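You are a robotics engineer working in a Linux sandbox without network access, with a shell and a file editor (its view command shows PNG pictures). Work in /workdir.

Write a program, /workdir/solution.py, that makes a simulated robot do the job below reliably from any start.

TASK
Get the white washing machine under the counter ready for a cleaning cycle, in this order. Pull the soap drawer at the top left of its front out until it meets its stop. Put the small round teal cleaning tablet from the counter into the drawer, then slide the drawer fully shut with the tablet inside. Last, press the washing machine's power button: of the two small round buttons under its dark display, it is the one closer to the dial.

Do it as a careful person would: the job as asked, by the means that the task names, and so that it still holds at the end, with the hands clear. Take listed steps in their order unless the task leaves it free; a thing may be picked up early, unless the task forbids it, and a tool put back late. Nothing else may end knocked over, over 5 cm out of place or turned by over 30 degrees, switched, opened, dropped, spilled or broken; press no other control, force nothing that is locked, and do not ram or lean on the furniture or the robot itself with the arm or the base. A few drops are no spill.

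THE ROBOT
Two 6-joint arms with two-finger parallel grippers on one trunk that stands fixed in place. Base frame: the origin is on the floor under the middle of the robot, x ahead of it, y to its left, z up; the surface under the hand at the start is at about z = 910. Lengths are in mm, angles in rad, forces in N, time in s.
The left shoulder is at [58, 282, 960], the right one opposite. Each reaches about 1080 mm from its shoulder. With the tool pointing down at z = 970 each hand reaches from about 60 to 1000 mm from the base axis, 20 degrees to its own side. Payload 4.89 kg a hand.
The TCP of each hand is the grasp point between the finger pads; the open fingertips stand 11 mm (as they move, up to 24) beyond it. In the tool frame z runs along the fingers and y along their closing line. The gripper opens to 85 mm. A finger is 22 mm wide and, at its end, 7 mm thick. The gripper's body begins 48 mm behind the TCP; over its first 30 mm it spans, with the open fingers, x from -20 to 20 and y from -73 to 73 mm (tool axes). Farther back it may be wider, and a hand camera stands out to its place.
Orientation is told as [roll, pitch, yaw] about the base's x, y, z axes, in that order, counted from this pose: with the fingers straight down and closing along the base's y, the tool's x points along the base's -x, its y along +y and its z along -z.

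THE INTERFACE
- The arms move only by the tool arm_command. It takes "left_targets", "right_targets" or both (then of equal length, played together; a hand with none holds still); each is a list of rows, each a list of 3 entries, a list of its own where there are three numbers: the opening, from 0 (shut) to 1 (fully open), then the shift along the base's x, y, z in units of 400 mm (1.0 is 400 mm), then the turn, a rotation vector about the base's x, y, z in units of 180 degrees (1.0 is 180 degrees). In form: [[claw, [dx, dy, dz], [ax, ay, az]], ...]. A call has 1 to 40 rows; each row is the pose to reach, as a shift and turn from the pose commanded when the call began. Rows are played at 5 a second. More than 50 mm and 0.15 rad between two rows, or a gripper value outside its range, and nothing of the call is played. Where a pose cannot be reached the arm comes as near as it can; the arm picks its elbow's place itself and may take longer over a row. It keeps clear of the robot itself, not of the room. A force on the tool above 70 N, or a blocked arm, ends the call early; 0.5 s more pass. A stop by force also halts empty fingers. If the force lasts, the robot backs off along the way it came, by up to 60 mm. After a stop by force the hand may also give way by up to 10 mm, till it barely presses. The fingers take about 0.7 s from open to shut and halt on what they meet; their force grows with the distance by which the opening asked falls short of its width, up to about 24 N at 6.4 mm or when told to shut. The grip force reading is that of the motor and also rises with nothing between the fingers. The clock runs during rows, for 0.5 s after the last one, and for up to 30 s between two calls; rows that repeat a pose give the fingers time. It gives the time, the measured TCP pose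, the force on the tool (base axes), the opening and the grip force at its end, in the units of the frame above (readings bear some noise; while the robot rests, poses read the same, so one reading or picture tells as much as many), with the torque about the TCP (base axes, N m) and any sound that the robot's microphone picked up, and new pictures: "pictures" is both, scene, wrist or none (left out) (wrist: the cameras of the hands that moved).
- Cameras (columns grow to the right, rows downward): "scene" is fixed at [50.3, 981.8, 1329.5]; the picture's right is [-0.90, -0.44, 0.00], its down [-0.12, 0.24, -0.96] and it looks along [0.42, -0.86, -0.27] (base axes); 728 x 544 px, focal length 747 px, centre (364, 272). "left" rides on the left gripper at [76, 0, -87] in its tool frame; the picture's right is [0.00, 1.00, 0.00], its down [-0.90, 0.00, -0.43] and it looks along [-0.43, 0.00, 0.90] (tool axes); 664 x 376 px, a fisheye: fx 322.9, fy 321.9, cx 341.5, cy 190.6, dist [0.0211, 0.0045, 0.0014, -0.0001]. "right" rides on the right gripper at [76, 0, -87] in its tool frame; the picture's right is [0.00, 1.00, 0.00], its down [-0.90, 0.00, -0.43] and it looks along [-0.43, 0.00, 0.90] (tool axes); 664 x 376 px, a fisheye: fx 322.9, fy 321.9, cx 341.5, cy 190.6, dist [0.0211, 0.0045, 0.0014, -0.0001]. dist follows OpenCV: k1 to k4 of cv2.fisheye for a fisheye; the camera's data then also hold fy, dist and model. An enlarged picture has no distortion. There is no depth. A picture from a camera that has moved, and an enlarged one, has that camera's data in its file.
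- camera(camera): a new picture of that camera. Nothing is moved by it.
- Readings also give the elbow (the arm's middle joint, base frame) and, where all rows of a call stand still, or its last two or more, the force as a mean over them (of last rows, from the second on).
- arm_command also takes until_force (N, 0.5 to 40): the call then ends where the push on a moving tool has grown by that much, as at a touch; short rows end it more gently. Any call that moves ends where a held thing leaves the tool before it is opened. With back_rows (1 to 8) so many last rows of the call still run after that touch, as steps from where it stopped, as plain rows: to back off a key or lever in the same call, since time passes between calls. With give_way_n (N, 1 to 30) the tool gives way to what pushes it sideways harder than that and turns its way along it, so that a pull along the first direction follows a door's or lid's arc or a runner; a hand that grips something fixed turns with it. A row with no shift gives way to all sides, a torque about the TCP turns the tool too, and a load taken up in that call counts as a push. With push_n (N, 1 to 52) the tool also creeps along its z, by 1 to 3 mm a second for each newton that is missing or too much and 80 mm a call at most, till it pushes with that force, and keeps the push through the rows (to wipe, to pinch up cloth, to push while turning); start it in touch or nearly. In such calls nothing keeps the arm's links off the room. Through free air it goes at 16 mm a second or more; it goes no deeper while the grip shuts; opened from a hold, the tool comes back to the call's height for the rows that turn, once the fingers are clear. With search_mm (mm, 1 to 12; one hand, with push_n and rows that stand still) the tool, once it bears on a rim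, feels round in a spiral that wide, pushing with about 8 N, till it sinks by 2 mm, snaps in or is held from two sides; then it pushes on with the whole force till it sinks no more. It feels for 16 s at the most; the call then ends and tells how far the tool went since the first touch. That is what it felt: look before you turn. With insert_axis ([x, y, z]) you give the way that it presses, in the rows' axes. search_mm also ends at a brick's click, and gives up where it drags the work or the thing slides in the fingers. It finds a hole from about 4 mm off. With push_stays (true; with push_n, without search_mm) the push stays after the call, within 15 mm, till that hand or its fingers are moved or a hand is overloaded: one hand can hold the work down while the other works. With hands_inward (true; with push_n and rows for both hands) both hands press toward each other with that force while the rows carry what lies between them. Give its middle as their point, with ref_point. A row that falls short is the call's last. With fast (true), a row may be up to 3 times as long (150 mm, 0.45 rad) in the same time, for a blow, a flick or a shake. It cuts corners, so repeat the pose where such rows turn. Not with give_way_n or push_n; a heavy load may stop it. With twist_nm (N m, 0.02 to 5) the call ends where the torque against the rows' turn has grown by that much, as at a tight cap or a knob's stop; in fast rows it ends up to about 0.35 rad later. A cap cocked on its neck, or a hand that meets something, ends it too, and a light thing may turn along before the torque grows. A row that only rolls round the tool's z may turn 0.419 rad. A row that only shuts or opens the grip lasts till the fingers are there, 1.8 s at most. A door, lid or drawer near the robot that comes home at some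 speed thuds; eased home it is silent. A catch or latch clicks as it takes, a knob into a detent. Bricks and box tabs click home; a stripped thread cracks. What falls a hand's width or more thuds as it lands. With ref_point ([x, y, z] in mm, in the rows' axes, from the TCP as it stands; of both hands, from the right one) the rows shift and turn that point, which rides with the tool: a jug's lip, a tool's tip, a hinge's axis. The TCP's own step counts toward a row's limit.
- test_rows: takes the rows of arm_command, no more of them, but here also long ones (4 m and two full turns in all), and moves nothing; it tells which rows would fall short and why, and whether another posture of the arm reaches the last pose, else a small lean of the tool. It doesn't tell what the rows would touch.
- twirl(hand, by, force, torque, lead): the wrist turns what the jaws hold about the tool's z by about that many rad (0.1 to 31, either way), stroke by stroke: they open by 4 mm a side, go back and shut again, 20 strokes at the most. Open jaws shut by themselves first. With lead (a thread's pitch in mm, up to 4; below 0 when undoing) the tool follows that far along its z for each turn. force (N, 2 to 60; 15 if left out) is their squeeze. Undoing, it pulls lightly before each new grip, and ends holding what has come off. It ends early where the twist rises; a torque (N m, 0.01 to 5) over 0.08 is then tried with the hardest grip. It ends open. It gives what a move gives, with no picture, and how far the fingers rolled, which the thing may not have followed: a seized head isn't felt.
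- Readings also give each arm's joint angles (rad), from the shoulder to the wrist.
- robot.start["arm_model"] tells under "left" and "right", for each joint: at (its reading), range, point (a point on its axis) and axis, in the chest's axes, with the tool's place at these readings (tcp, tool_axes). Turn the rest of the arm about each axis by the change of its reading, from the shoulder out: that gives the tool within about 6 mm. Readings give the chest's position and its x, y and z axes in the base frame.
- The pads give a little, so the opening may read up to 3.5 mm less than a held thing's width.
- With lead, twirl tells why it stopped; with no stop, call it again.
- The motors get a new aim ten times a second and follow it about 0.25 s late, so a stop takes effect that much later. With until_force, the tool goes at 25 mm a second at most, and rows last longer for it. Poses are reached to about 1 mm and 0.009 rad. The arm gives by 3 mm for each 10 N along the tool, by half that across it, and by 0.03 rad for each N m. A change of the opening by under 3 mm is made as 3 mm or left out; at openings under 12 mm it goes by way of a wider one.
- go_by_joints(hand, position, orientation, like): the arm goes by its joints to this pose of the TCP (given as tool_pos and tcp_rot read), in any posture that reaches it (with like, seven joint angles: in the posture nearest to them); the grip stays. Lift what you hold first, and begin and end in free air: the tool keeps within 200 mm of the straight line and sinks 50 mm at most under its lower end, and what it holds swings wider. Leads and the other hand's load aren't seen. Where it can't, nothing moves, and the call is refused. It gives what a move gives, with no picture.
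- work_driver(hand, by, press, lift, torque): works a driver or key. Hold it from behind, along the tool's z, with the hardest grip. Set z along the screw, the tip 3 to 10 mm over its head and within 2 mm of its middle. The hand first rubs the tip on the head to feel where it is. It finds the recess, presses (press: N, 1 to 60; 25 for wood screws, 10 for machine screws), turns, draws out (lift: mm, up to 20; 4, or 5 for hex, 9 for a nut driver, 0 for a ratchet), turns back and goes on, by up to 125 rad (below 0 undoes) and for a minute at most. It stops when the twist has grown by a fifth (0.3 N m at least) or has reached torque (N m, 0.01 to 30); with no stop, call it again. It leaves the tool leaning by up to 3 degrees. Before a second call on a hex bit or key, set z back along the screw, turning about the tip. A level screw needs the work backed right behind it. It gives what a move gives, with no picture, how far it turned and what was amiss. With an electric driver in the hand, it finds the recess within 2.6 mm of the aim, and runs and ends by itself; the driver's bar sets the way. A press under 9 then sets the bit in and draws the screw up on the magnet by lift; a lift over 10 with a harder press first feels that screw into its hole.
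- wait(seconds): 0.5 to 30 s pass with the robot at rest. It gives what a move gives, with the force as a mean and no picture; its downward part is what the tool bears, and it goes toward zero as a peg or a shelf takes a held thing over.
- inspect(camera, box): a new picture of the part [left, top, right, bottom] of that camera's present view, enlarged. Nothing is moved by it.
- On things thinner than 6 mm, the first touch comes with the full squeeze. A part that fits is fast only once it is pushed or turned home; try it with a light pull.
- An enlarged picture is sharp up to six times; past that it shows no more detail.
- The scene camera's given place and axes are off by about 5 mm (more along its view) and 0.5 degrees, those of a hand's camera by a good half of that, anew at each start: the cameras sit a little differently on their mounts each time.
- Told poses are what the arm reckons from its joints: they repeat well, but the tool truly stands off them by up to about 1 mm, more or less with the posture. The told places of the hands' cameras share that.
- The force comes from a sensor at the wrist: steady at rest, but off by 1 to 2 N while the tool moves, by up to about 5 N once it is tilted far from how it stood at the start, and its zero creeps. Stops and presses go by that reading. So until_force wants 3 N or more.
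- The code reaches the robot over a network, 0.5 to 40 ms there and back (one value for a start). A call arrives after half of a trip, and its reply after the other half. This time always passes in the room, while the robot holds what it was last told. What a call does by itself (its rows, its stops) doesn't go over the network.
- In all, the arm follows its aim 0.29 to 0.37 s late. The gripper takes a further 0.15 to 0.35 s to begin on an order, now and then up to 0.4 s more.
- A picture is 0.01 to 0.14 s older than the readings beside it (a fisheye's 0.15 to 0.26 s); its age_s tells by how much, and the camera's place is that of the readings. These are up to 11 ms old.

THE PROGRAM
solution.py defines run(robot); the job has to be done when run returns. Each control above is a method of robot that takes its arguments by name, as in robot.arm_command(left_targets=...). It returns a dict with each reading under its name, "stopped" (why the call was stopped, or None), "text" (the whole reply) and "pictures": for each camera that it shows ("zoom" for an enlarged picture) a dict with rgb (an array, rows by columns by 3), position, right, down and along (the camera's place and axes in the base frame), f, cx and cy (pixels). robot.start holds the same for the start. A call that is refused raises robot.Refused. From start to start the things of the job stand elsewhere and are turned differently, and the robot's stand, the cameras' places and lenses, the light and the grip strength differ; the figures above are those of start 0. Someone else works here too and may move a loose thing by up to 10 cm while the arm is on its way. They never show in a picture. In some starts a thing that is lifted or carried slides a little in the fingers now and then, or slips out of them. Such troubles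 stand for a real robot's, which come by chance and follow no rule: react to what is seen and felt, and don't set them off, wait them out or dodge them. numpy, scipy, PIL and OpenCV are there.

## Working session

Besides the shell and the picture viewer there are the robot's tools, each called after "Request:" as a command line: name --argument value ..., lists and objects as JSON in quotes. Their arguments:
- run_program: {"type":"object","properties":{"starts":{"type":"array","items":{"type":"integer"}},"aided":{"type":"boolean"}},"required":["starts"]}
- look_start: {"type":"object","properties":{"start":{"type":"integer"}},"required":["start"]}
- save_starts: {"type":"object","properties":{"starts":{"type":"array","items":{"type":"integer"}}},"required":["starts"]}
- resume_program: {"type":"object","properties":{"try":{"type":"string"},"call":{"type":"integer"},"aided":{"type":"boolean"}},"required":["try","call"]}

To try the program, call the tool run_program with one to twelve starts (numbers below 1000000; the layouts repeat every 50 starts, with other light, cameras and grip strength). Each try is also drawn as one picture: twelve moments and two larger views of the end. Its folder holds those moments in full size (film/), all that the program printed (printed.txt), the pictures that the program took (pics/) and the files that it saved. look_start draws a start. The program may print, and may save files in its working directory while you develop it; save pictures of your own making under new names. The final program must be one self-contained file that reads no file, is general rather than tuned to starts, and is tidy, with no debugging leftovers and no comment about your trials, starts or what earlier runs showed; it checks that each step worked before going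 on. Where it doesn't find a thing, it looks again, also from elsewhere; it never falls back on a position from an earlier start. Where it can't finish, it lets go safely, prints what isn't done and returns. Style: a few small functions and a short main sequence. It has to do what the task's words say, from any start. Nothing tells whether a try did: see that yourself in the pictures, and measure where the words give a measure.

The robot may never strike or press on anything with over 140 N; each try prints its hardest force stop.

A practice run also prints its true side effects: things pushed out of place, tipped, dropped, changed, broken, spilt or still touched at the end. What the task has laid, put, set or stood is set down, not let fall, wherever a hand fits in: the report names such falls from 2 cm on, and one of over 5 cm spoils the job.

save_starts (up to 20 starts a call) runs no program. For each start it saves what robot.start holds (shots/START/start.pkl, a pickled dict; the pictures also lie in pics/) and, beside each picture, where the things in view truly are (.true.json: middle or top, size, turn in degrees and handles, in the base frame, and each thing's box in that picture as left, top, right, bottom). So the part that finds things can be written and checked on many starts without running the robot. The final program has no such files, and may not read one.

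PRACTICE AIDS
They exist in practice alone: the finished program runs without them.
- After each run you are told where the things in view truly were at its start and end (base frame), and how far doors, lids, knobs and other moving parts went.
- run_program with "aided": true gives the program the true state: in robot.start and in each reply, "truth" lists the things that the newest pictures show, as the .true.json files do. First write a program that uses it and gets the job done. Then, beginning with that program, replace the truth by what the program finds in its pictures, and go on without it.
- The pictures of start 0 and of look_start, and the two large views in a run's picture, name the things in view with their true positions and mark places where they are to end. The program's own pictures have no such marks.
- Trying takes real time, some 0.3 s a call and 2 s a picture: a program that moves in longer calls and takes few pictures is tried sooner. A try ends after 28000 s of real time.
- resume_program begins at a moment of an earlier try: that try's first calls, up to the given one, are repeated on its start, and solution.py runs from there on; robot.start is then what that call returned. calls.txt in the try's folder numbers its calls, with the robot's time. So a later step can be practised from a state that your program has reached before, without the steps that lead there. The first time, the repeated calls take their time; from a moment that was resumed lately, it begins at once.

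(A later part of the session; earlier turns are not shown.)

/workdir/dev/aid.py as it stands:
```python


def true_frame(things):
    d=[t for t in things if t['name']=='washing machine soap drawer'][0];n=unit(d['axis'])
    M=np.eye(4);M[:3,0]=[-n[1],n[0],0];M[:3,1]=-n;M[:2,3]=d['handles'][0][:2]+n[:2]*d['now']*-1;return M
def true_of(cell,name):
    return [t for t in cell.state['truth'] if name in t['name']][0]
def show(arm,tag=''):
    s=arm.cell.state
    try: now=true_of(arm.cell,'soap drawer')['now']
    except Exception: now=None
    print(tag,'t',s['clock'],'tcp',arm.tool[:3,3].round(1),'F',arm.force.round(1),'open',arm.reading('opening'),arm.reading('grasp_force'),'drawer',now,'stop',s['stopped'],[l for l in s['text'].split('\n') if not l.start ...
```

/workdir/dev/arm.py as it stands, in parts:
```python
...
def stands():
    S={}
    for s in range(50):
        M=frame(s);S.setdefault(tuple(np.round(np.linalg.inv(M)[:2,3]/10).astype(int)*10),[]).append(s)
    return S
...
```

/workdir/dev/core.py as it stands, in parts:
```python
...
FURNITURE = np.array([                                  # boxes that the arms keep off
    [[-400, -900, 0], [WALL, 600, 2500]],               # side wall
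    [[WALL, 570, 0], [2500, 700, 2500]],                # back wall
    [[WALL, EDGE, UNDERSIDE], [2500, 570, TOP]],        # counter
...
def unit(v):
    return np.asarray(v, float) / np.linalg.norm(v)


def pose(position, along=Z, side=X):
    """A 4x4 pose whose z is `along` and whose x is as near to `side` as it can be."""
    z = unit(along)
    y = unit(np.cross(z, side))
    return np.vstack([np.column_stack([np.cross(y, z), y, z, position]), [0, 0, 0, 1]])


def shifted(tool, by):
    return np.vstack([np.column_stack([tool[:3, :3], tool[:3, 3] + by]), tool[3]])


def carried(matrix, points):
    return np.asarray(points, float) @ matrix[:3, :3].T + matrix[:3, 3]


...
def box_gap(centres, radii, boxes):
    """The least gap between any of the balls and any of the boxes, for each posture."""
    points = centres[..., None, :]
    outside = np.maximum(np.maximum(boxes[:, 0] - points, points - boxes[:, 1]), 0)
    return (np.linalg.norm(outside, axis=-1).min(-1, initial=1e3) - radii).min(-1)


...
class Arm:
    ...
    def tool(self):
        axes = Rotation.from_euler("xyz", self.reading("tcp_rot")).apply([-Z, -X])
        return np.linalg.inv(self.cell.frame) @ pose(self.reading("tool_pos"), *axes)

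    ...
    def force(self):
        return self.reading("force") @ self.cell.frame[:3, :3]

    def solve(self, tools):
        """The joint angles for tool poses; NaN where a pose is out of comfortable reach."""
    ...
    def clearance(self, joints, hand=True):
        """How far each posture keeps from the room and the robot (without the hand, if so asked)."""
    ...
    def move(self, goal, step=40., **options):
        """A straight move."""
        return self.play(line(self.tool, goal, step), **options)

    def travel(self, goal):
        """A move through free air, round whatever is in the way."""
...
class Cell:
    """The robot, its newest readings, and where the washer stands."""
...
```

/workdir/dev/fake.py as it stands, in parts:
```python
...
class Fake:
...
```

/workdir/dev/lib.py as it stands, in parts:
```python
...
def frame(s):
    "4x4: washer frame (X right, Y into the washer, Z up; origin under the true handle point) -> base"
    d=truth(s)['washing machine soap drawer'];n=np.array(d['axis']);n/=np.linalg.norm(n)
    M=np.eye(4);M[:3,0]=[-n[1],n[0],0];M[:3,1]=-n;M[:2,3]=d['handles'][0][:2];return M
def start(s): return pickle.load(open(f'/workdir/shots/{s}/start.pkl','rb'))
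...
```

View /workdir/dev/m1.png

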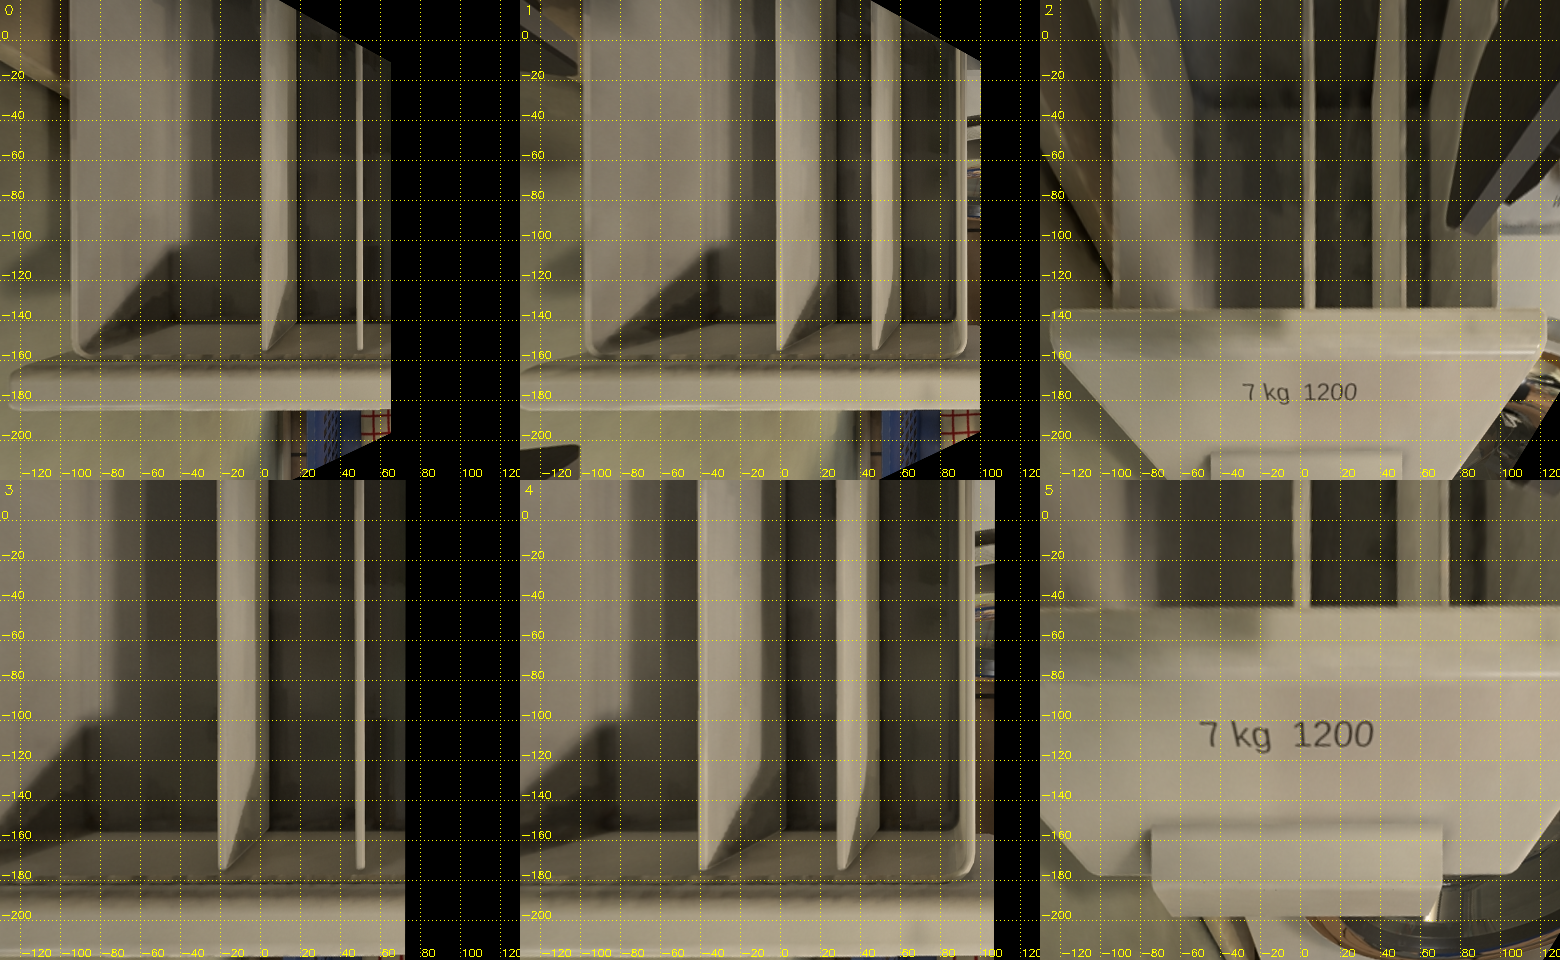

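```bash
cd /workdir/dev; cat > t3.py <<'E'
from core import *;from fake import *;import time,itertools
from arm import stands
def outline(o):
    h=o/2;e=23.5
    st=np.array([[e,11,h+7],[e-8,11,h+13],[-13,11,h+14],[-16,20,h+16],[-23,20,h+32],[-65,20,67],[-78,20,65]])
    zs=np.arange(e,-78,-5.);hx,hy=[np.interp(-zs,-st[:,0],st[:,k]) for k in(1,2)]
    P=[[sx*(a if abs(sy)<.7 else min(a,14)),sy*b,z] for z,a,b in zip(zs,hx,hy) for sx in(-1,1) for sy in np.linspace(-1,1,7)]
    P+=[[40*np.cos(t),40*np.sin(t),z] for z in np.arange(-85,-200,-12) for t in np.arange(16)*np.pi/8]
    P+=[[76+a*.9+b*.43,y,-87+a*.43-b*.9] for a in(-18,18) for y in(-20,20) for b in(0,35)]
    return np.array(P)
TRAY=np.array([[[-92,-160,720],[-86,30,812]],[[2,-160,720],[97,30,812]],[[-105,-177,720],[110,-154,828]]],float)
O=outline(32)
for st,ss in stands().items():
    s=ss[0];c=Cell(Fake(s));c.frame=frame(s);a=c.right;print(tuple(map(int,st)))
    for cam in(1,-1):
      for hz in(2,12):
        par=np.array(list(itertools.product(range(-70,-29,8),range(-90,-39,10),range(0,36,4),(0,7,14,21),(-20,-10,0,10,20))),float)
        T=[]
        for x,y,tx,ty,yaw in par:
            z=unit([-np.tan(np.radians(tx)),np.tan(np.radians(ty)),-1]);w=np.radians(yaw)
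            P=pose([0,0,0],z,cam*np.array([np.cos(w),np.sin(w),0]));tip=carried(P,O[:14]);P[:3,3]=np.array([x,y,740+hz])-[*tip[:,:2].mean(0),tip[:,2].min()];T.append(P)
        T=np.array(T);q=a.solve(T);ok=np.isfinite(q).all(1);T,q,par=T[ok],q[ok],par[ok]
        if not len(T): print('  none');continue
        pts=np.einsum('nij,kj->nki',T[:,:3,:3],O)+T[:,None,:3,3]
        g=np.minimum(box_gap(pts,0,np.vstack([TRAY,FURNITURE[[0,2,3]]])),a.clearance(q,False)-10)
        i=np.argmax(g);print('  cam',cam,'hz',hz,'n>6:',(g>6).sum(),round(g[i],1),par[i],q[i].round(2))
E
python3 t3.py
```

```text
(560, -620)
  cam 1 hz 2 n>6: 0 4.3 [-38. -60.   0.  14. -20.] [ 0.45  1.16  0.76  2.    1.8  -0.01]
  cam 1 hz 12 n>6: 0 3.1 [-62. -60.  16.  14. -20.] [ 0.42  1.07  1.    2.42  1.69 -0.06]
  cam -1 hz 2 n>6: 0 4.3 [-38. -60.   0.  14.  20.] [0.45 1.16 0.76 2.   1.8  2.45]
  cam -1 hz 12 n>6: 0 2.0 [-54. -90.   4.   0.   0.] [0.41 1.15 0.73 1.95 1.55 2.77]
(610, -670)
  cam 1 hz 2 n>6: 0 4.3 [-30. -60.   0.  14.   0.] [ 0.41  1.4   0.26  1.75  1.8  -0.39]
  cam 1 hz 12 n>6: 0 3.1 [-54. -60.  16.  14. -20.] [ 0.39  1.22  0.69  2.26  1.68 -0.09]
  cam -1 hz 2 n>6: 0 4.3 [-30. -60.   0.  14.   0.] [0.41 1.4  0.26 1.75 1.8  2.76]
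  cam -1 hz 12 n>6: 0 2.0 [-54. -90.   8.   0.  20.] [0.37 1.36 0.31 1.81 1.51 2.38]
(610, -720)
  cam 1 hz 2 n>6: 0 4.2 [-30. -60.   4.  14.   0.] [ 0.35  1.38  0.33  1.87  1.76 -0.46]
  cam 1 hz 12 n>6: 0 3.1 [-62. -60.  16.  14. -20.] [ 0.34  1.31  0.51  2.17  1.67 -0.14]
  cam -1 hz 2 n>6: 0 4.2 [-30. -60.   4.  14.   0.] [0.35 1.38 0.33 1.87 1.76 2.68]
  cam -1 hz 12 n>6: 0 2.0 [-54. -90.  12.   0.  20.] [0.31 1.35 0.35 1.9  1.48 2.32]
(660, -670)
  cam 1 hz 2 n>6: 0 0.5 [-46. -60.  16.  14.  10.] [ 0.41  1.44  0.25  2.04  1.69 -0.61]
  cam 1 hz 12 n>6: 0 2.0 [-46. -60.  16.  14. -20.] [ 0.41  1.43  0.25  2.03  1.69 -0.07]
  cam -1 hz 2 n>6: 0 0.5 [-46. -60.  16.  14.  10.] [0.41 1.44 0.25 2.04 1.69 2.53]
  cam -1 hz 12 n>6: 0 1.6 [-54. -90.  20.   0.  10.] [0.37 1.4  0.32 2.04 1.43 2.56]
(660, -620)
  cam 1 hz 2 n>6: 0 3.6 [-38. -60.  12.  14.   0.] [ 0.46  1.4   0.31  1.99  1.73 -0.37]
  cam 1 hz 12 n>6: 0 3.1 [-54. -60.  16.  14. -20.] [ 0.46  1.41  0.3   2.05  1.71 -0.02]
  cam -1 hz 2 n>6: 0 3.6 [-38. -60.  12.  14.   0.] [0.46 1.4  0.31 1.99 1.73 2.77]
  cam -1 hz 12 n>6: 0 2.0 [-62. -90.  20.   0.  20.] [0.42 1.37 0.38 2.08 1.45 2.43]
(610, -620)
  cam 1 hz 2 n>6: 0 4.3 [-38. -60.   0.  14. -20.] [0.47 1.38 0.3  1.76 1.8  0.01]
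  cam 1 hz 12 n>6: 0 3.1 [-62. -60.  16.  14. -20.] [ 0.45  1.21  0.71  2.26  1.7  -0.04]
  cam -1 hz 2 n>6: 0 4.3 [-38. -60.   0.  14.   0.] [0.47 1.38 0.3  1.76 1.8  2.81]
  cam -1 hz 12 n>6: 0 2.0 [-38. -90.   4.   0.   0.] [0.42 1.29 0.45 1.8  1.55 2.78]
(660, -720)
  cam 1 hz 2 n>6: 0 0.0 [-54. -90.  20.  21. -20.] [ 0.41  1.43  0.33  2.21  1.77 -0.12]
  cam 1 hz 12 n>6: 0 0.0 [-70. -90.  24.  21. -20.] [ 0.41  1.45  0.29  2.25  1.74 -0.12]
  cam -1 hz 2 n>6: 0 0.0 [-54. -90.  20.  21. -10.] [0.41 1.43 0.33 2.21 1.77 2.84]
  cam -1 hz 12 n>6: 0 0.0 [-70. -90.  24.  21. -10.] [0.41 1.45 0.29 2.25 1.74 2.83]
(760, -820)
  cam 1 hz 2 n>6: 0 4.3 [-38. -60.   0.  14. -10.] [-0.53  0.96  1.18  2.27  1.78 -0.37]
  cam 1 hz 12 n>6: 0 3.1 [-54. -60.  16.  14. -20.] [-0.57  0.9   1.37  2.63  1.62 -0.26]
  cam -1 hz 2 n>6: 0 4.7 [-54. -50.  12.  21. -20.] [-0.53  0.94  1.33  2.63  1.78  2.88]
  cam -1 hz 12 n>6: 0 3.1 [-54. -60.  16.  14. -20.] [-0.57  0.9   1.37  2.63  1.62  2.89]
```

```bash
cd /workdir/dev; cat > t4.py <<'E'
exec(open('t3.py').read().split('for st,ss')[0])
from scipy.optimize import differential_evolution
def build(par,hz,cam):
    T=[]
    for x,y,tx,ty,yaw in par:
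        z=unit([-np.tan(np.radians(tx)),np.tan(np.radians(ty)),-1]);w=np.radians(yaw)
        P=pose([0,0,0],z,cam*np.array([np.cos(w),np.sin(w),0]));tip=carried(P,O[:14]);P[:3,3]=np.array([x,y,740+hz])-[*tip[:,:2].mean(0),tip[:,2].min()];T.append(P)
    return np.array(T)
for s in (0,4,20,30):
    c=Cell(Fake(s));c.frame=frame(s);a=c.right
    for cam in(1,-1):
      for hz in(1,10,18):
        def f(par):
            T=build(par.T,hz,cam);q=a.solve(T)
            pts=np.einsum('nij,kj->nki',T[:,:3,:3],O)+T[:,None,:3,3]
            B=np.vstack([TRAY,FURNITURE[[0,2,3]]]);p=pts[...,None,:];d=np.maximum(B[:,0]-p,p-B[:,1])
            g=(np.linalg.norm(np.maximum(d,0),axis=-1)+np.minimum(d.max(-1),0)).min((1,2))
            return -np.minimum(g,np.maximum(a.clearance(q,False)-10,-40))
        r=differential_evolution(f,[(-75,-10),(-120,0),(-5,45),(-5,45),(-60,60)],vectorized=True,updating='deferred',maxiter=45,popsize=12,seed=1,polish=False)
        print(s,cam,hz,round(-r.fun,1),r.x.round(),a.solve(build([r.x],hz,cam)).round(2))
E
time python3 t4.py
```

```text
0 1 1 7.3 [-47. -53.   6.  19. -26.] [[0.45 1.12 0.88 2.21 1.84 0.06]]
0 1 10 6.1 [-54. -61.  13.  15. -29.] [[0.43 1.08 0.98 2.35 1.73 0.11]]
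0 1 18 6.0 [-28. -31.  -1.  45.   1.] [[ 0.55  1.18  0.87  2.26  2.33 -0.32]]
0 -1 1 6.9 [-43. -55.  -0.  18.  -0.] [[0.46 1.17 0.74 2.02 1.86 2.8 ]]
0 -1 10 6.3 [-36. -31.   1.  44.  -1.] [[0.55 1.19 0.86 2.28 2.3  2.82]]
0 -1 18 6.2 [-58. -33.  11.  45.  33.] [[0.55 1.19 0.89 2.49 2.28 2.29]]
4 1 1 7.1 [-46. -53.   6.  19. -26.] [[0.42 1.34 0.44 2.   1.83 0.03]]
4 1 10 7.0 [-55. -32.   8.  44.  31.] [[ 0.5   1.41  0.44  2.24  2.26 -0.87]]
4 1 18 6.0 [-30. -31.  -1.  45.   1.] [[ 0.51  1.39  0.44  2.08  2.32 -0.38]]
4 -1 1 6.3 [-38. -27.   4.  44.  -3.] [[0.5  1.39 0.48 2.21 2.27 2.74]]
4 -1 10 6.4 [-28. -31.  -3.  44.   1.] [[0.51 1.42 0.38 2.01 2.31 2.78]]
4 -1 18 4.9 [-36. -84.   4.   4.   2.] [[0.38 1.34 0.34 1.77 1.6  2.69]]
20 1 1 4.3 [-40. -66.  15.  12.  -2.] [[ 0.4   1.43  0.28  2.02  1.66 -0.38]]
20 1 10 4.4 [-48. -64.  17.  13. -12.] [[ 0.4   1.41  0.31  2.08  1.66 -0.22]]
20 1 18 3.6 [-37. -34.  16.  43.  -7.] [[ 0.5   1.48  0.28  2.26  2.19 -0.42]]
20 -1 1 3.6 [-52. -37.  21.  41. -16.] [[0.49 1.52 0.25 2.32 2.12 2.82]]
20 -1 10 5.3 [-44. -32.  18.  44.  -9.] [[0.5  1.52 0.25 2.3  2.19 2.71]]
20 -1 18 4.5 [-42. -33.  18.  45. -13.] [[0.51 1.51 0.26 2.3  2.21 2.76]]
30 1 1 -1.6 [-32. -52.  14.  28.  -8.] [[ 0.41  1.47  0.25  2.13  1.92 -0.38]]
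30 1 10 3.7 [-42. -69.  19.  10.  -4.] [[ 0.34  1.43  0.26  2.06  1.59 -0.41]]
30 1 18 3.9 [-51. -73.  21.  10. -15.] [[ 0.34  1.43  0.28  2.1   1.56 -0.19]]
30 -1 1 3.0 [-43. -39.  20.  37. -13.] [[0.43 1.5  0.29 2.33 2.03 2.74]]
30 -1 10 4.1 [-45. -35.  22.  43. -19.] [[0.44 1.53 0.25 2.38 2.11 2.79]]
30 -1 18 4.3 [-49. -33.  25.  45. -12.] [[0.44 1.52 0.26 2.44 2.12 2.64]]
real	0m30.617s
user	0m27.396s
sys	0m3.385s
```

```bash
cd /workdir/dev; cat > x2.py <<'E'


def tilted(tip,tx,ty,yaw):
    z=unit([-np.tan(np.radians(tx)),np.tan(np.radians(ty)),-1]);w=np.radians(yaw)
    return pose(np.array(tip)-23.5*z,z,[np.cos(w),np.sin(w),0])
def tip(a): return (a.tool[:3,3]+23.5*a.tool[:3,2]).round(1)
def probe(a,d,tag,back=None):
    s=a.tool;st=a.move(shifted(s,d),step=3,until_force=4);print(tag,'tip',tip(a),'touch' if st else 'free','drawer',true_of(a.cell,'soap drawer')['now'])
    if back is None: a.move(s)
    else: a.move(shifted(a.tool,back))
def run(robot):
    cell=Cell(robot);cell.frame=true_frame(robot.start['truth']);a=cell.right
    a.opening=22
    a.travel(tilted([-43,-88,850],0,0,0))
    a.move(tilted([-43,-88,800],0,0,0))
    probe(a,-60*X,'left wall');probe(a,60*X,'divider');probe(a,-80*Y,'front');probe(a,60*Y,'counter')
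    for tx,ty,yaw in ((6,16,-10),(18,13,-10)):
        g=tilted([-45,-60,750],tx,ty,yaw)
        a.move(shifted(g,-90*g[:3,2]));a.move(shifted(g,-30*g[:3,2]),until_force=4)
        probe(a,50*g[:3,2],f'{tx} {ty} down',-5*g[:3,2])
        robot.camera(camera='right');robot.inspect(camera='scene',box=[130,280,330,430])
        for d,t in((X,'+x'),(-X,'-x'),(Y,'+y'),(-Y,'-y')): probe(a,30*d,t)
        a.move(shifted(a.tool,-90*g[:3,2]))
E
cat core.py aid.py x2.py > ../solution.py
```

```text
(no output)
```

Request:
resume_program --try "runs/006_start0" --call 26 --aided true

```text
start 0: the program ran to its end; ended at 93 s after 40 calls; force stops 1, the hardest at 70 N; side effects: none; picture: runs/008_start0/film.png
truly, at the start (base frame, mm): washing machine soap drawer middle [907.0, -121.0, 770.0], slid to 0.0 (shut 0.0, open 200.0); cleaning tablet middle [900.0, -449.0, 913.0], turned -172.0 degrees; washing machine power button middle [611.0, -300.0, 760.0], slid to -0.0 (shut 0.0, open 2.0); flannel middle [622.0, -440.0, 913.0], its own corners [[598.0, -251.0, 913.0], [438.0, -457.0, 913.0], [644.0, -621.0, 913.0], [803.0, -415.0, 913.0]], 100% lying open; dosing cup middle [951.0, -371.0, 940.0], turned -135.0 degrees; washing machine start button middle [536.0, -374.0, 760.0], slid to -0.0 (shut 0.0, open 2.0); baby bib middle [340.0, 239.0, 1356.0], its own corners [[279.0, 278.0, 1318.0], [376.0, 185.0, 1310.0], [410.0, 195.0, 1343.0], [299.0, 303.0, 1333.0]], 25% lying open; radio middle [949.0, -624.0, 1006.0], turned -135.0 degrees; towel warmer door middle [415.0, -798.0, 1109.0], turned to 0.0 degrees (shut 0.0, open 110.0); tumble dryer water tank middle [429.0, -559.0, 768.0], slid to 0.0 (shut 0.0, open 200.0); washing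 machine program dial middle [715.0, -184.0, 776.0], turned to 0.0 degrees (shut 0.0, open 315.0)
truly, at the end (base frame, mm): washing machine soap drawer middle [766.0, 20.0, 770.0], slid to 200.0 (shut 0.0, open 200.0); cleaning tablet middle [900.0, -449.0, 913.0], turned -172.0 degrees; washing machine power button middle [611.0, -300.0, 760.0], slid to -0.0 (shut 0.0, open 2.0); washing machine program dial middle [715.0, -184.0, 776.0], turned to 0.0 degrees (shut 0.0, open 315.0); capsule tub middle [979.0, -202.0, 935.0], turned -135.0 degrees; baby bib middle [340.0, 239.0, 1356.0], its own corners [[279.0, 278.0, 1318.0], [376.0, 185.0, 1310.0], [410.0, 195.0, 1343.0], [299.0, 303.0, 1333.0]], 25% lying open; dosing cup middle [951.0, -371.0, 940.0], turned -135.0 degrees; duster middle [545.0, 33.0, 1317.0], its own corners [[462.0, 93.0, 1228.0], [592.0, -39.0, 1233.0], [629.0, -15.0, 1221.0], [489.0, 103.0, 1228.0]], 18% lying open
truly, parts that move: washing machine soap drawer slides from 0 (shut) to 200 (open) mm: 0 at the start, 0 to 200 on the way, 200 at the end; washing machine power button slides from 0 (shut) to 2 (open) mm: -0 at the start, -0 to -0 on the way, -0 at the end; washing machine start button slides from 0 (shut) to 2 (open) mm: -0 at the start, -0 to -0 on the way, -0 at the end; towel warmer door turns from 0 (shut) to 110 (open) degrees: 0 at the start, 0 to 0 on the way, 0 at the end; tumble dryer water tank slides from 0 (shut) to 200 (open) mm: 0 at the start, 0 to 0 on the way, 0 at the end; washing machine program dial turns from 0 (shut) to 315 (open) degrees: 0 at the start, 0 to 0 on the way, 0 at the end; washing machine door turns from 0 (shut) to 130 (open) degrees: 0 at the start, 0 to 0 on the way, 0 at the end
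left wall tip [-79.4 -88.5 835.2] free drawer 198.9
divider tip [-40.9 -86.8 836.5] touch drawer 198.9
front tip [ -43.5 -167.9  835.6] free drawer 198.9
counter tip [-43.1 -87.  836.3] touch drawer 198.9
6 16 down tip [-42.7 -68.9 780.7] touch drawer 198.9
+x tip [-14.5 -70.  786.4] touch drawer 199.0
-x tip [-47.2 -69.7 785.6] touch drawer 199.0
+y tip [-41.7 -69.3 786.8] touch drawer 199.0
-y tip [-41.8 -95.6 786.8] touch drawer 200.0
18 13 down tip [-24.8 -75.1 813.9] touch drawer 200.0
+x tip [ -7.4 -76.  818.3] touch drawer 200.0
-x tip [-52.8 -76.4 818.6] free drawer 200.0
+y tip [-22.6 -74.3 819.3] touch drawer 200.0
-y tip [ -23.1 -106.1  819.3] free drawer 200.0
```

```bash
cd /workdir/dev; cat > x2.py <<'E'


def tilted(tip,tx,ty,yaw):
    z=unit([-np.tan(np.radians(tx)),np.tan(np.radians(ty)),-1]);w=np.radians(yaw)
    return pose(np.array(tip)-23.5*z,z,[np.cos(w),np.sin(w),0])
def tip(a): return (a.tool[:3,3]+23.5*a.tool[:3,2]).round(1)
def probe(a,g,d,tag):
    if a.move(g,until_force=8): print('blocked on way',tag,tip(a))
    st=a.move(shifted(g,d),step=1.5,until_force=3);print(tag,'tip',tip(a),'touch' if st else 'free',a.force.round(0),true_of(a.cell,'soap drawer')['now'])
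    a.move(g)
def run(robot):
    cell=Cell(robot);cell.frame=true_frame(robot.start['truth']);a=cell.right
    a.opening=22
    a.travel(tilted([200,-130,900],0,0,0))
    for z in (902,880,865,850,835,820,800,785,775,765,750,730):
        probe(a,tilted([230,-112,z],0,0,0),58*Y,f'profile {z}')
    a.move(tilted([230,-112,940],0,0,0))
    probe(a,tilted([230,20,925],0,0,0),-25*Z,'top')
    a.move(tilted([230,-100,940],0,0,0));a.move(tilted([230,-100,940],0,0,-90))
    probe(a,tilted([230,-60,880],0,0,-90),30*Y,'edge by x')
    a.move(tilted([230,-120,900],0,0,-90));a.move(tilted([230,-120,900],0,0,0))
    a.move(tilted([-43,-120,860],0,0,0))
    probe(a,tilted([-43,-180,845],0,0,0),-35*Z,'panel top')
    probe(a,tilted([4,-112,845],0,0,0),-50*Z,'divider top')
    probe(a,tilted([-43,-112,797],0,0,0),-45*X,'left wall')
    probe(a,tilted([-43,-112,797],0,0,0),45*X,'divider')
    probe(a,tilted([-43,-112,797],0,0,0),-45*Y,'front')
    probe(a,tilted([-43,-107,797],0,0,0),-55*Z,'down')
E
cat core.py aid.py x2.py > ../solution.py
```

```text
(no output)
```

Request:
resume_program --try "runs/006_start0" --call 26 --aided true

```text
start 0: the program ran to its end; ended at 210 s after 67 calls; force stops 0; side effects: none; picture: runs/009_start0/film.png
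truly, at the start (base frame, mm): washing machine soap drawer middle [907.0, -121.0, 770.0], slid to 0.0 (shut 0.0, open 200.0); cleaning tablet middle [900.0, -449.0, 913.0], turned -172.0 degrees; washing machine power button middle [611.0, -300.0, 760.0], slid to -0.0 (shut 0.0, open 2.0); flannel middle [622.0, -440.0, 913.0], its own corners [[598.0, -251.0, 913.0], [438.0, -457.0, 913.0], [644.0, -621.0, 913.0], [803.0, -415.0, 913.0]], 100% lying open; dosing cup middle [951.0, -371.0, 940.0], turned -135.0 degrees; washing machine start button middle [536.0, -374.0, 760.0], slid to -0.0 (shut 0.0, open 2.0); baby bib middle [340.0, 239.0, 1356.0], its own corners [[279.0, 278.0, 1318.0], [376.0, 185.0, 1310.0], [410.0, 195.0, 1343.0], [299.0, 303.0, 1333.0]], 25% lying open; radio middle [949.0, -624.0, 1006.0], turned -135.0 degrees; towel warmer door middle [415.0, -798.0, 1109.0], turned to 0.0 degrees (shut 0.0, open 110.0); tumble dryer water tank middle [429.0, -559.0, 768.0], slid to 0.0 (shut 0.0, open 200.0); washing machine program dial middle [715.0, -184.0, 776.0], turned to 0.0 degrees (shut 0.0, open 315.0)
truly, at the end (base frame, mm): washing machine soap drawer middle [766.0, 20.0, 770.0], slid to 200.0 (shut 0.0, open 200.0); cleaning tablet middle [900.0, -449.0, 913.0], turned -172.0 degrees; washing machine power button middle [611.0, -300.0, 760.0], slid to -0.0 (shut 0.0, open 2.0); washing machine program dial middle [715.0, -184.0, 776.0], turned to 0.0 degrees (shut 0.0, open 315.0); capsule tub middle [979.0, -202.0, 935.0], turned -135.0 degrees; baby bib middle [340.0, 239.0, 1356.0], its own corners [[279.0, 278.0, 1318.0], [376.0, 185.0, 1310.0], [410.0, 195.0, 1343.0], [299.0, 303.0, 1333.0]], 25% lying open
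truly, parts that move: washing machine soap drawer slides from 0 (shut) to 200 (open) mm: 0 at the start, 0 to 200 on the way, 200 at the end; washing machine power button slides from 0 (shut) to 2 (open) mm: -0 at the start, -0 to -0 on the way, -0 at the end; washing machine start button slides from 0 (shut) to 2 (open) mm: -0 at the start, -0 to -0 on the way, -0 at the end; towel warmer door turns from 0 (shut) to 110 (open) degrees: 0 at the start, 0 to 0 on the way, 0 at the end; tumble dryer water tank slides from 0 (shut) to 200 (open) mm: 0 at the start, 0 to 0 on the way, 0 at the end; washing machine program dial turns from 0 (shut) to 315 (open) degrees: 0 at the start, 0 to 0 on the way, 0 at the end; washing machine door turns from 0 (shut) to 130 (open) degrees: 0 at the start, 0 to 0 on the way, 0 at the end
profile 902 tip [229.9 -55.7 901.5] touch [-0. -1.  1.] 198.9
profile 880 tip [229.9 -56.5 880.5] touch [-1. -1. -0.] 198.9
profile 865 tip [229.8 -71.8 865.4] touch [-1.  1.  1.] 198.9
profile 850 tip [230.  -80.6 850. ] touch [-1. -0.  1.] 198.9
profile 835 tip [229.8 -88.3 835. ] touch [-1.  0.  1.] 198.9
profile 820 tip [229.3 -95.7 820. ] touch [-1. -0.  1.] 198.9
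profile 800 tip [229.7 -96.3 800.4] touch [-1. -0.  1.] 198.9
profile 785 tip [229.3 -96.4 785.1] touch [ 0. -1.  0.] 198.9
profile 775 tip [229.8 -83.2 774.3] touch [ 0.  0. -0.] 198.9
profile 765 tip [230.  -73.  765.1] touch [0. 1. 0.] 198.9
profile 750 tip [229.7 -68.9 750.4] touch [-1. -0.  1.] 198.9
profile 730 tip [229.9 -69.7 730.1] touch [ 1. -1.  2.] 198.9
top tip [229.9  20.2 911.1] touch [-0.  0.  2.] 198.9
edge by x tip [229.9 -43.  879.1] touch [-1. -1.  1.] 198.9
panel top tip [ -43.2 -179.3  826.1] touch [0. 0. 2.] 198.9
divider top tip [   4.  -111.9  814.9] touch [-1.  0.  1.] 198.9
left wall tip [ -70.5 -112.2  797.5] touch [1. 1. 0.] 198.8
divider tip [  -9.5 -111.8  797. ] touch [-1.  0.  1.] 198.8
front tip [ -42.8 -128.8  796.2] touch [-0.  3.  1.] 200.0
down tip [ -43.  -106.6  762.9] touch [-0.  2.  0.] 200.0
```

```bash
cd /workdir && ls && ls dev runs && cat dev/core.py
```

```text
dev
pics
runs
shots
solution.py
start0
dev:
aid.py
arm.py
core.py
fake.py
lib.py
m1.png
m2.png
meas.py
mont.py
s1.py
t1.py
t2.py
t3.py
t4.py
table.py
table2.py
x1.py
x2.py

runs:
004_start40
005_start14
005_start2
005_start38
005_start5
006_start0
007_start0
008_start0
009_start0
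import cv2
import numpy as np
from scipy.spatial.transform import Rotation

# Lengths are in mm. The work is laid out in the washer's frame: x to the right along its front,
# y into it, z up, with the origin on the floor under the front of the drawer's handle.
X, Y, Z = np.eye(3)
TOP, UNDERSIDE, EDGE, WALL = 910., 870., -35., -160.    # the counter, and the wall it ends at
FURNITURE = np.array([                                  # boxes that the arms keep off
    [[-400, -900, 0], [WALL, 600, 2500]],               # side wall
    [[WALL, 570, 0], [2500, 700, 2500]],                # back wall
    [[WALL, EDGE, UNDERSIDE], [2500, 570, TOP]],        # counter
    [[WALL, 20, 0], [2500, 570, UNDERSIDE]],            # the machines
    [[-30, -25, 240], [1100, 30, 668]],                 # their doors
    [[610, 225, TOP], [1060, 570, 1265]],               # towel warmer
    [[200, 435, TOP], [460, 535, 1102]],                # radio
    [[-100, 390, TOP], [0, 500, 1135]],                 # softener
    [[WALL, 340, 1440], [2500, 570, 1700]],             # shelf
    [[WALL, -805, 1388], [163, -100, 1440]],            # airer
    [[WALL, -805, 1440], [70, -100, 1560]],
    [[120, -365, 1218], [175, -160, 1400]],             # the laundry on it
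    [[0, -640, 1305], [172, -460, 1400]],
    [[0, -775, 1320], [50, -630, 1400]],
    [[-112, -625, 1212], [-65, -295, 1400]]], float)
PLATFORM = np.array([[[-300, -560, 740], [170, 560, 800]]], float)      # in the base frame
JOINT_LOW = np.array([-2.9, -1.5, 0.25, 0.3, 0.35, -2.9])
JOINT_HIGH = np.array([2.9, 1.9, 2.7, 4.65, 2.88, 2.9])


class Trouble(Exception):
    """A step that could not be finished."""


def unit(v):
    return np.asarray(v, float) / np.linalg.norm(v)


def pose(position, along=Z, side=X):
    """A 4x4 pose whose z is `along` and whose x is as near to `side` as it can be."""
    z = unit(along)
    y = unit(np.cross(z, side))
    return np.vstack([np.column_stack([np.cross(y, z), y, z, position]), [0, 0, 0, 1]])


def shifted(tool, by):
    return np.vstack([np.column_stack([tool[:3, :3], tool[:3, 3] + by]), tool[3]])


def carried(matrix, points):
    return np.asarray(points, float) @ matrix[:3, :3].T + matrix[:3, 3]


def line(start, end, step=40., turn=0.12):
    """The poses of a straight move, without its first."""
    way = end[:3, 3] - start[:3, 3]
    spin = Rotation.from_matrix(end[:3, :3] @ start[:3, :3].T).as_rotvec()
    count = int(max(np.linalg.norm(way) / step, np.linalg.norm(spin) / turn)) + 1
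    parts = np.arange(1, count + 1)[:, None] / count
    poses = np.tile(start, (count, 1, 1))
    poses[:, :3, :3] = Rotation.from_rotvec(parts * spin).as_matrix() @ start[:3, :3]
    poses[:, :3, 3] += parts * way
    return poses


def box_gap(centres, radii, boxes):
    """The least gap between any of the balls and any of the boxes, for each posture."""
    points = centres[..., None, :]
    outside = np.maximum(np.maximum(boxes[:, 0] - points, points - boxes[:, 1]), 0)
    return (np.linalg.norm(outside, axis=-1).min(-1, initial=1e3) - radii).min(-1)


def ball_gap(centres, radii, others, other_radii):
    apart = np.linalg.norm(centres[:, :, None] - others[:, None], axis=-1)
    return (apart - radii[:, None] - other_radii).min((1, 2))


class Arm:
    """One arm: its geometry, its readings and its moves, with poses in the washer's frame."""

    def __init__(self, cell, name):
        self.cell, self.name = cell, name
        self.sign = 1 if name == "right" else -1
        self.shoulder = np.array(cell.state["chest position"]) + [60, -420 * self.sign, 0]
        self.opening = 85.

    def reading(self, what):
        return np.array(self.cell.state[f"{self.name}_{what}"], float)

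    @property
    def joints(self):
        return np.delete(self.reading("joint angles"), 2)

    @property
    def tool(self):
        axes = Rotation.from_euler("xyz", self.reading("tcp_rot")).apply([-Z, -X])
        return np.linalg.inv(self.cell.frame) @ pose(self.reading("tool_pos"), *axes)

    @property
    def force(self):
        return self.reading("force") @ self.cell.frame[:3, :3]

    def solve(self, tools):
        """The joint angles for tool poses; NaN where a pose is out of comfortable reach."""
        tools = self.cell.frame @ np.reshape(tools, (-1, 4, 4))
        x, z, s = tools[:, :3, 0], tools[:, :3, 2], self.sign
        wrist = tools[:, :3, 3] - 242.2 * z - self.shoulder
        with np.errstate(invalid="ignore"):
            heading = np.arctan2(wrist[:, 1], wrist[:, 0]) - s * np.arcsin(134 / np.hypot(*wrist.T[:2]))
            ahead = np.outer(np.cos(heading), X) + np.outer(np.sin(heading), Y)
            left = np.cross(Z, ahead)
            link = np.cross(z, left)
            lean = np.arctan2(np.linalg.norm(link, axis=1), s * (z * left).sum(1))
            link /= np.sin(lean)[:, None]
            out, up = ((wrist - 100 * link) * ahead).sum(1), (wrist - 100 * link)[:, 2]
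            elbow = np.arccos((out ** 2 + up ** 2 - 425 ** 2 - 392 ** 2) / (2 * 425 * 392))
            lift = np.arctan2(out, up) - np.arctan2(392 * np.sin(elbow), 425 + 392 * np.cos(elbow))
            bend = (lift + elbow + np.pi / 2 - np.arctan2((link * ahead).sum(1), link[:, 2])) % (2 * np.pi)
            roll = s * np.arctan2((np.cross(x, link) * z).sum(1), -(link * x).sum(1))
        joints = np.column_stack([s * heading, lift, elbow, bend, lean, roll])
        joints[~((joints > JOINT_LOW) & (joints < JOINT_HIGH)).all(1)] = np.nan
        return joints

    def body(self, joints):
        """For rows of joint angles: the tool poses, and balls that cover the arm (centres, radii)."""
        heading, lift, elbow, bend, lean, roll = np.atleast_2d(joints).T[..., None]
        ahead = np.cos(heading) * X + self.sign * np.sin(heading) * Y
        inward = self.sign * np.cross(Z, ahead)

        def raised(angle):
            return np.sin(angle) * ahead + np.cos(angle) * Z

        knee = self.shoulder + 425 * raised(lift)
        cuff = knee + 392 * raised(lift + elbow) + 134 * inward
        link = raised(lift + elbow - bend + np.pi / 2)
        z = np.sin(lean) * raised(lift + elbow - bend + np.pi) + np.cos(lean) * inward
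        x = -np.cos(roll) * link - self.sign * np.sin(roll) * np.cross(z, link)
        y, wrist = np.cross(z, x), cuff + 100 * link
        tcp = wrist + 242.2 * z
        rods = [(self.shoulder + 138 * inward, knee + 138 * inward, 56, 6), (knee + 160 * inward, knee, 60, 3),
                (knee, cuff - 134 * inward, 45, 8), (cuff - 140 * inward, cuff, 45, 3),
                (cuff - 15 * link, wrist, 45, 3), (wrist - 15 * z, tcp - 110 * z, 43, 4),
                (tcp - 65 * z - 48 * y, tcp - 65 * z + 48 * y, 25, 3), (tcp - 25 * z, tcp, 20, 2),
                (tcp + 84 * x - 103 * z, tcp + 50 * x - 110 * z, 27, 2)]
        centres = np.concatenate([np.linspace(a, b, n, axis=1) for a, b, _, n in rods], 1)
        tools = np.tile(np.eye(4), (len(tcp), 1, 1))
        tools[:, :3] = np.stack([x, y, z, tcp], -1)
        return tools, centres, np.concatenate([[r] * n for _, _, r, n in rods])

    def clearance(self, joints, hand=True):
        """How far each posture keeps from the room and the robot (without the hand, if so asked)."""
        _, centres, radii = self.body(joints)
        _, others, other_radii = self.other.body(self.other.joints)
        arm, fist = slice(None if hand else -7), slice(-7, None)
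        room = carried(np.linalg.inv(self.cell.frame), centres[:, arm])
        gaps = [box_gap(room, radii[arm], np.vstack([FURNITURE, *self.cell.obstacles.values()])),
                box_gap(centres[:, 3:], radii[3:], PLATFORM), ball_gap(centres, radii, others, other_radii),
                ball_gap(centres[:, fist], radii[fist], centres[:, :18], radii[:18]) + 15]
        return np.nan_to_num(np.min(gaps, 0), nan=-1e3)

    def route(self, goal, margin=30.):
        """Joint angles along a short way to `goal` that keeps clear of everything."""
        ends = np.array([self.joints, self.solve(goal)[0]])
        if self.clearance(ends[1])[0] < 3:
            raise Trouble(f"the {self.name} arm has no room to get there")
        spare = self.clearance(ends) - 3

        def filled(corners):
            return np.vstack([np.linspace(a, b, int(np.abs(b - a) @ [16, 16, 12, 8, 8, 6]) + 2)[1:]
                              for a, b in zip(corners, corners[1:])])

        def clear(way):
            wanted = (spare + 60 * np.linalg.norm(way[:, None] - ends, axis=-1)).min(1).clip(None, margin)
            return all((self.clearance(way[k::4]) >= wanted[k::4]).all() for k in range(4))

        random = np.random.default_rng(0)
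        for spread in np.linspace(0, 0.7, 1500):
            parts = np.sort(random.random((random.integers(1, 3), 1)), 0)
            vias = ends[0] + parts * (ends[1] - ends[0]) + random.normal(0, spread, (len(parts), 6))
            way = filled([ends[0], *vias.clip(JOINT_LOW, JOINT_HIGH), ends[1]])
            if clear(way):
                return way
        if margin < 20:
            raise Trouble(f"the {self.name} arm finds no clear way")
        return self.route(goal, margin / 2)

    def play(self, poses, **options):
        """Runs through the poses; returns why the robot stopped early, if it did."""
        axes = self.cell.frame[:3, :3]
        for first in range(0, len(poses), 40):
            now = self.tool
            rows = [[self.opening / 85, (axes @ (p[:3, 3] - now[:3, 3]) / 400).tolist(),
                     (axes @ Rotation.from_matrix(p[:3, :3] @ now[:3, :3].T).as_rotvec() / np.pi).tolist()]
                    for p in poses[first:first + 40]]
            reply = self.cell.call("arm_command", **{f"{self.name}_targets": rows}, **options)
            if reply["stopped"]:
                return reply["stopped"]
        return None

    def move(self, goal, step=40., **options):
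        """A straight move."""
        return self.play(line(self.tool, goal, step), **options)

    def travel(self, goal):
        """A move through free air, round whatever is in the way."""
        marks = np.linalg.inv(self.cell.frame) @ self.body(self.route(goal))[0]
        poses = [self.tool]
        for mark, after in zip(marks, [*marks[1:], goal]):
            if len(line(poses[-1], after, 44, 0.135)) > 1:
                poses.extend(line(poses[-1], mark, 44, 0.135))
        stopped = self.play([*poses[1:], *line(poses[-1], goal)])
        if stopped or np.linalg.norm(self.tool[:3, 3] - goal[:3, 3]) > 10:
            raise Trouble(f"the {self.name} arm did not get through: {stopped or 'it fell short'}")

    def grip(self, opening):
        """Opens or shuts the fingers; returns how far apart they then stand."""
        self.opening = opening
        self.play([self.tool] * 3)
        return float(self.reading("opening"))


class Cell:
    """The robot, its newest readings, and where the washer stands."""

    def __init__(self, robot):
        self.robot, self.state = robot, dict(robot.start)
        self.frame, self.obstacles = np.eye(4), {}
        self.left, self.right = Arm(self, "left"), Arm(self, "right")
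        self.left.other, self.right.other = self.right, self.left

    def call(self, control, **arguments):
        reply = getattr(self.robot, control)(**arguments)
        self.state.update(reply)
        return reply


def level_tool(position, slant, dip):
    """A pose facing the washer, slanted to the left and dipped (degrees), with one finger over the other."""
    slant, dip = np.radians([slant, dip])
    along = np.cos(dip) * (np.cos(slant) * Y - np.sin(slant) * X) - np.sin(dip) * Z
    return pose(position, along, -X)
```

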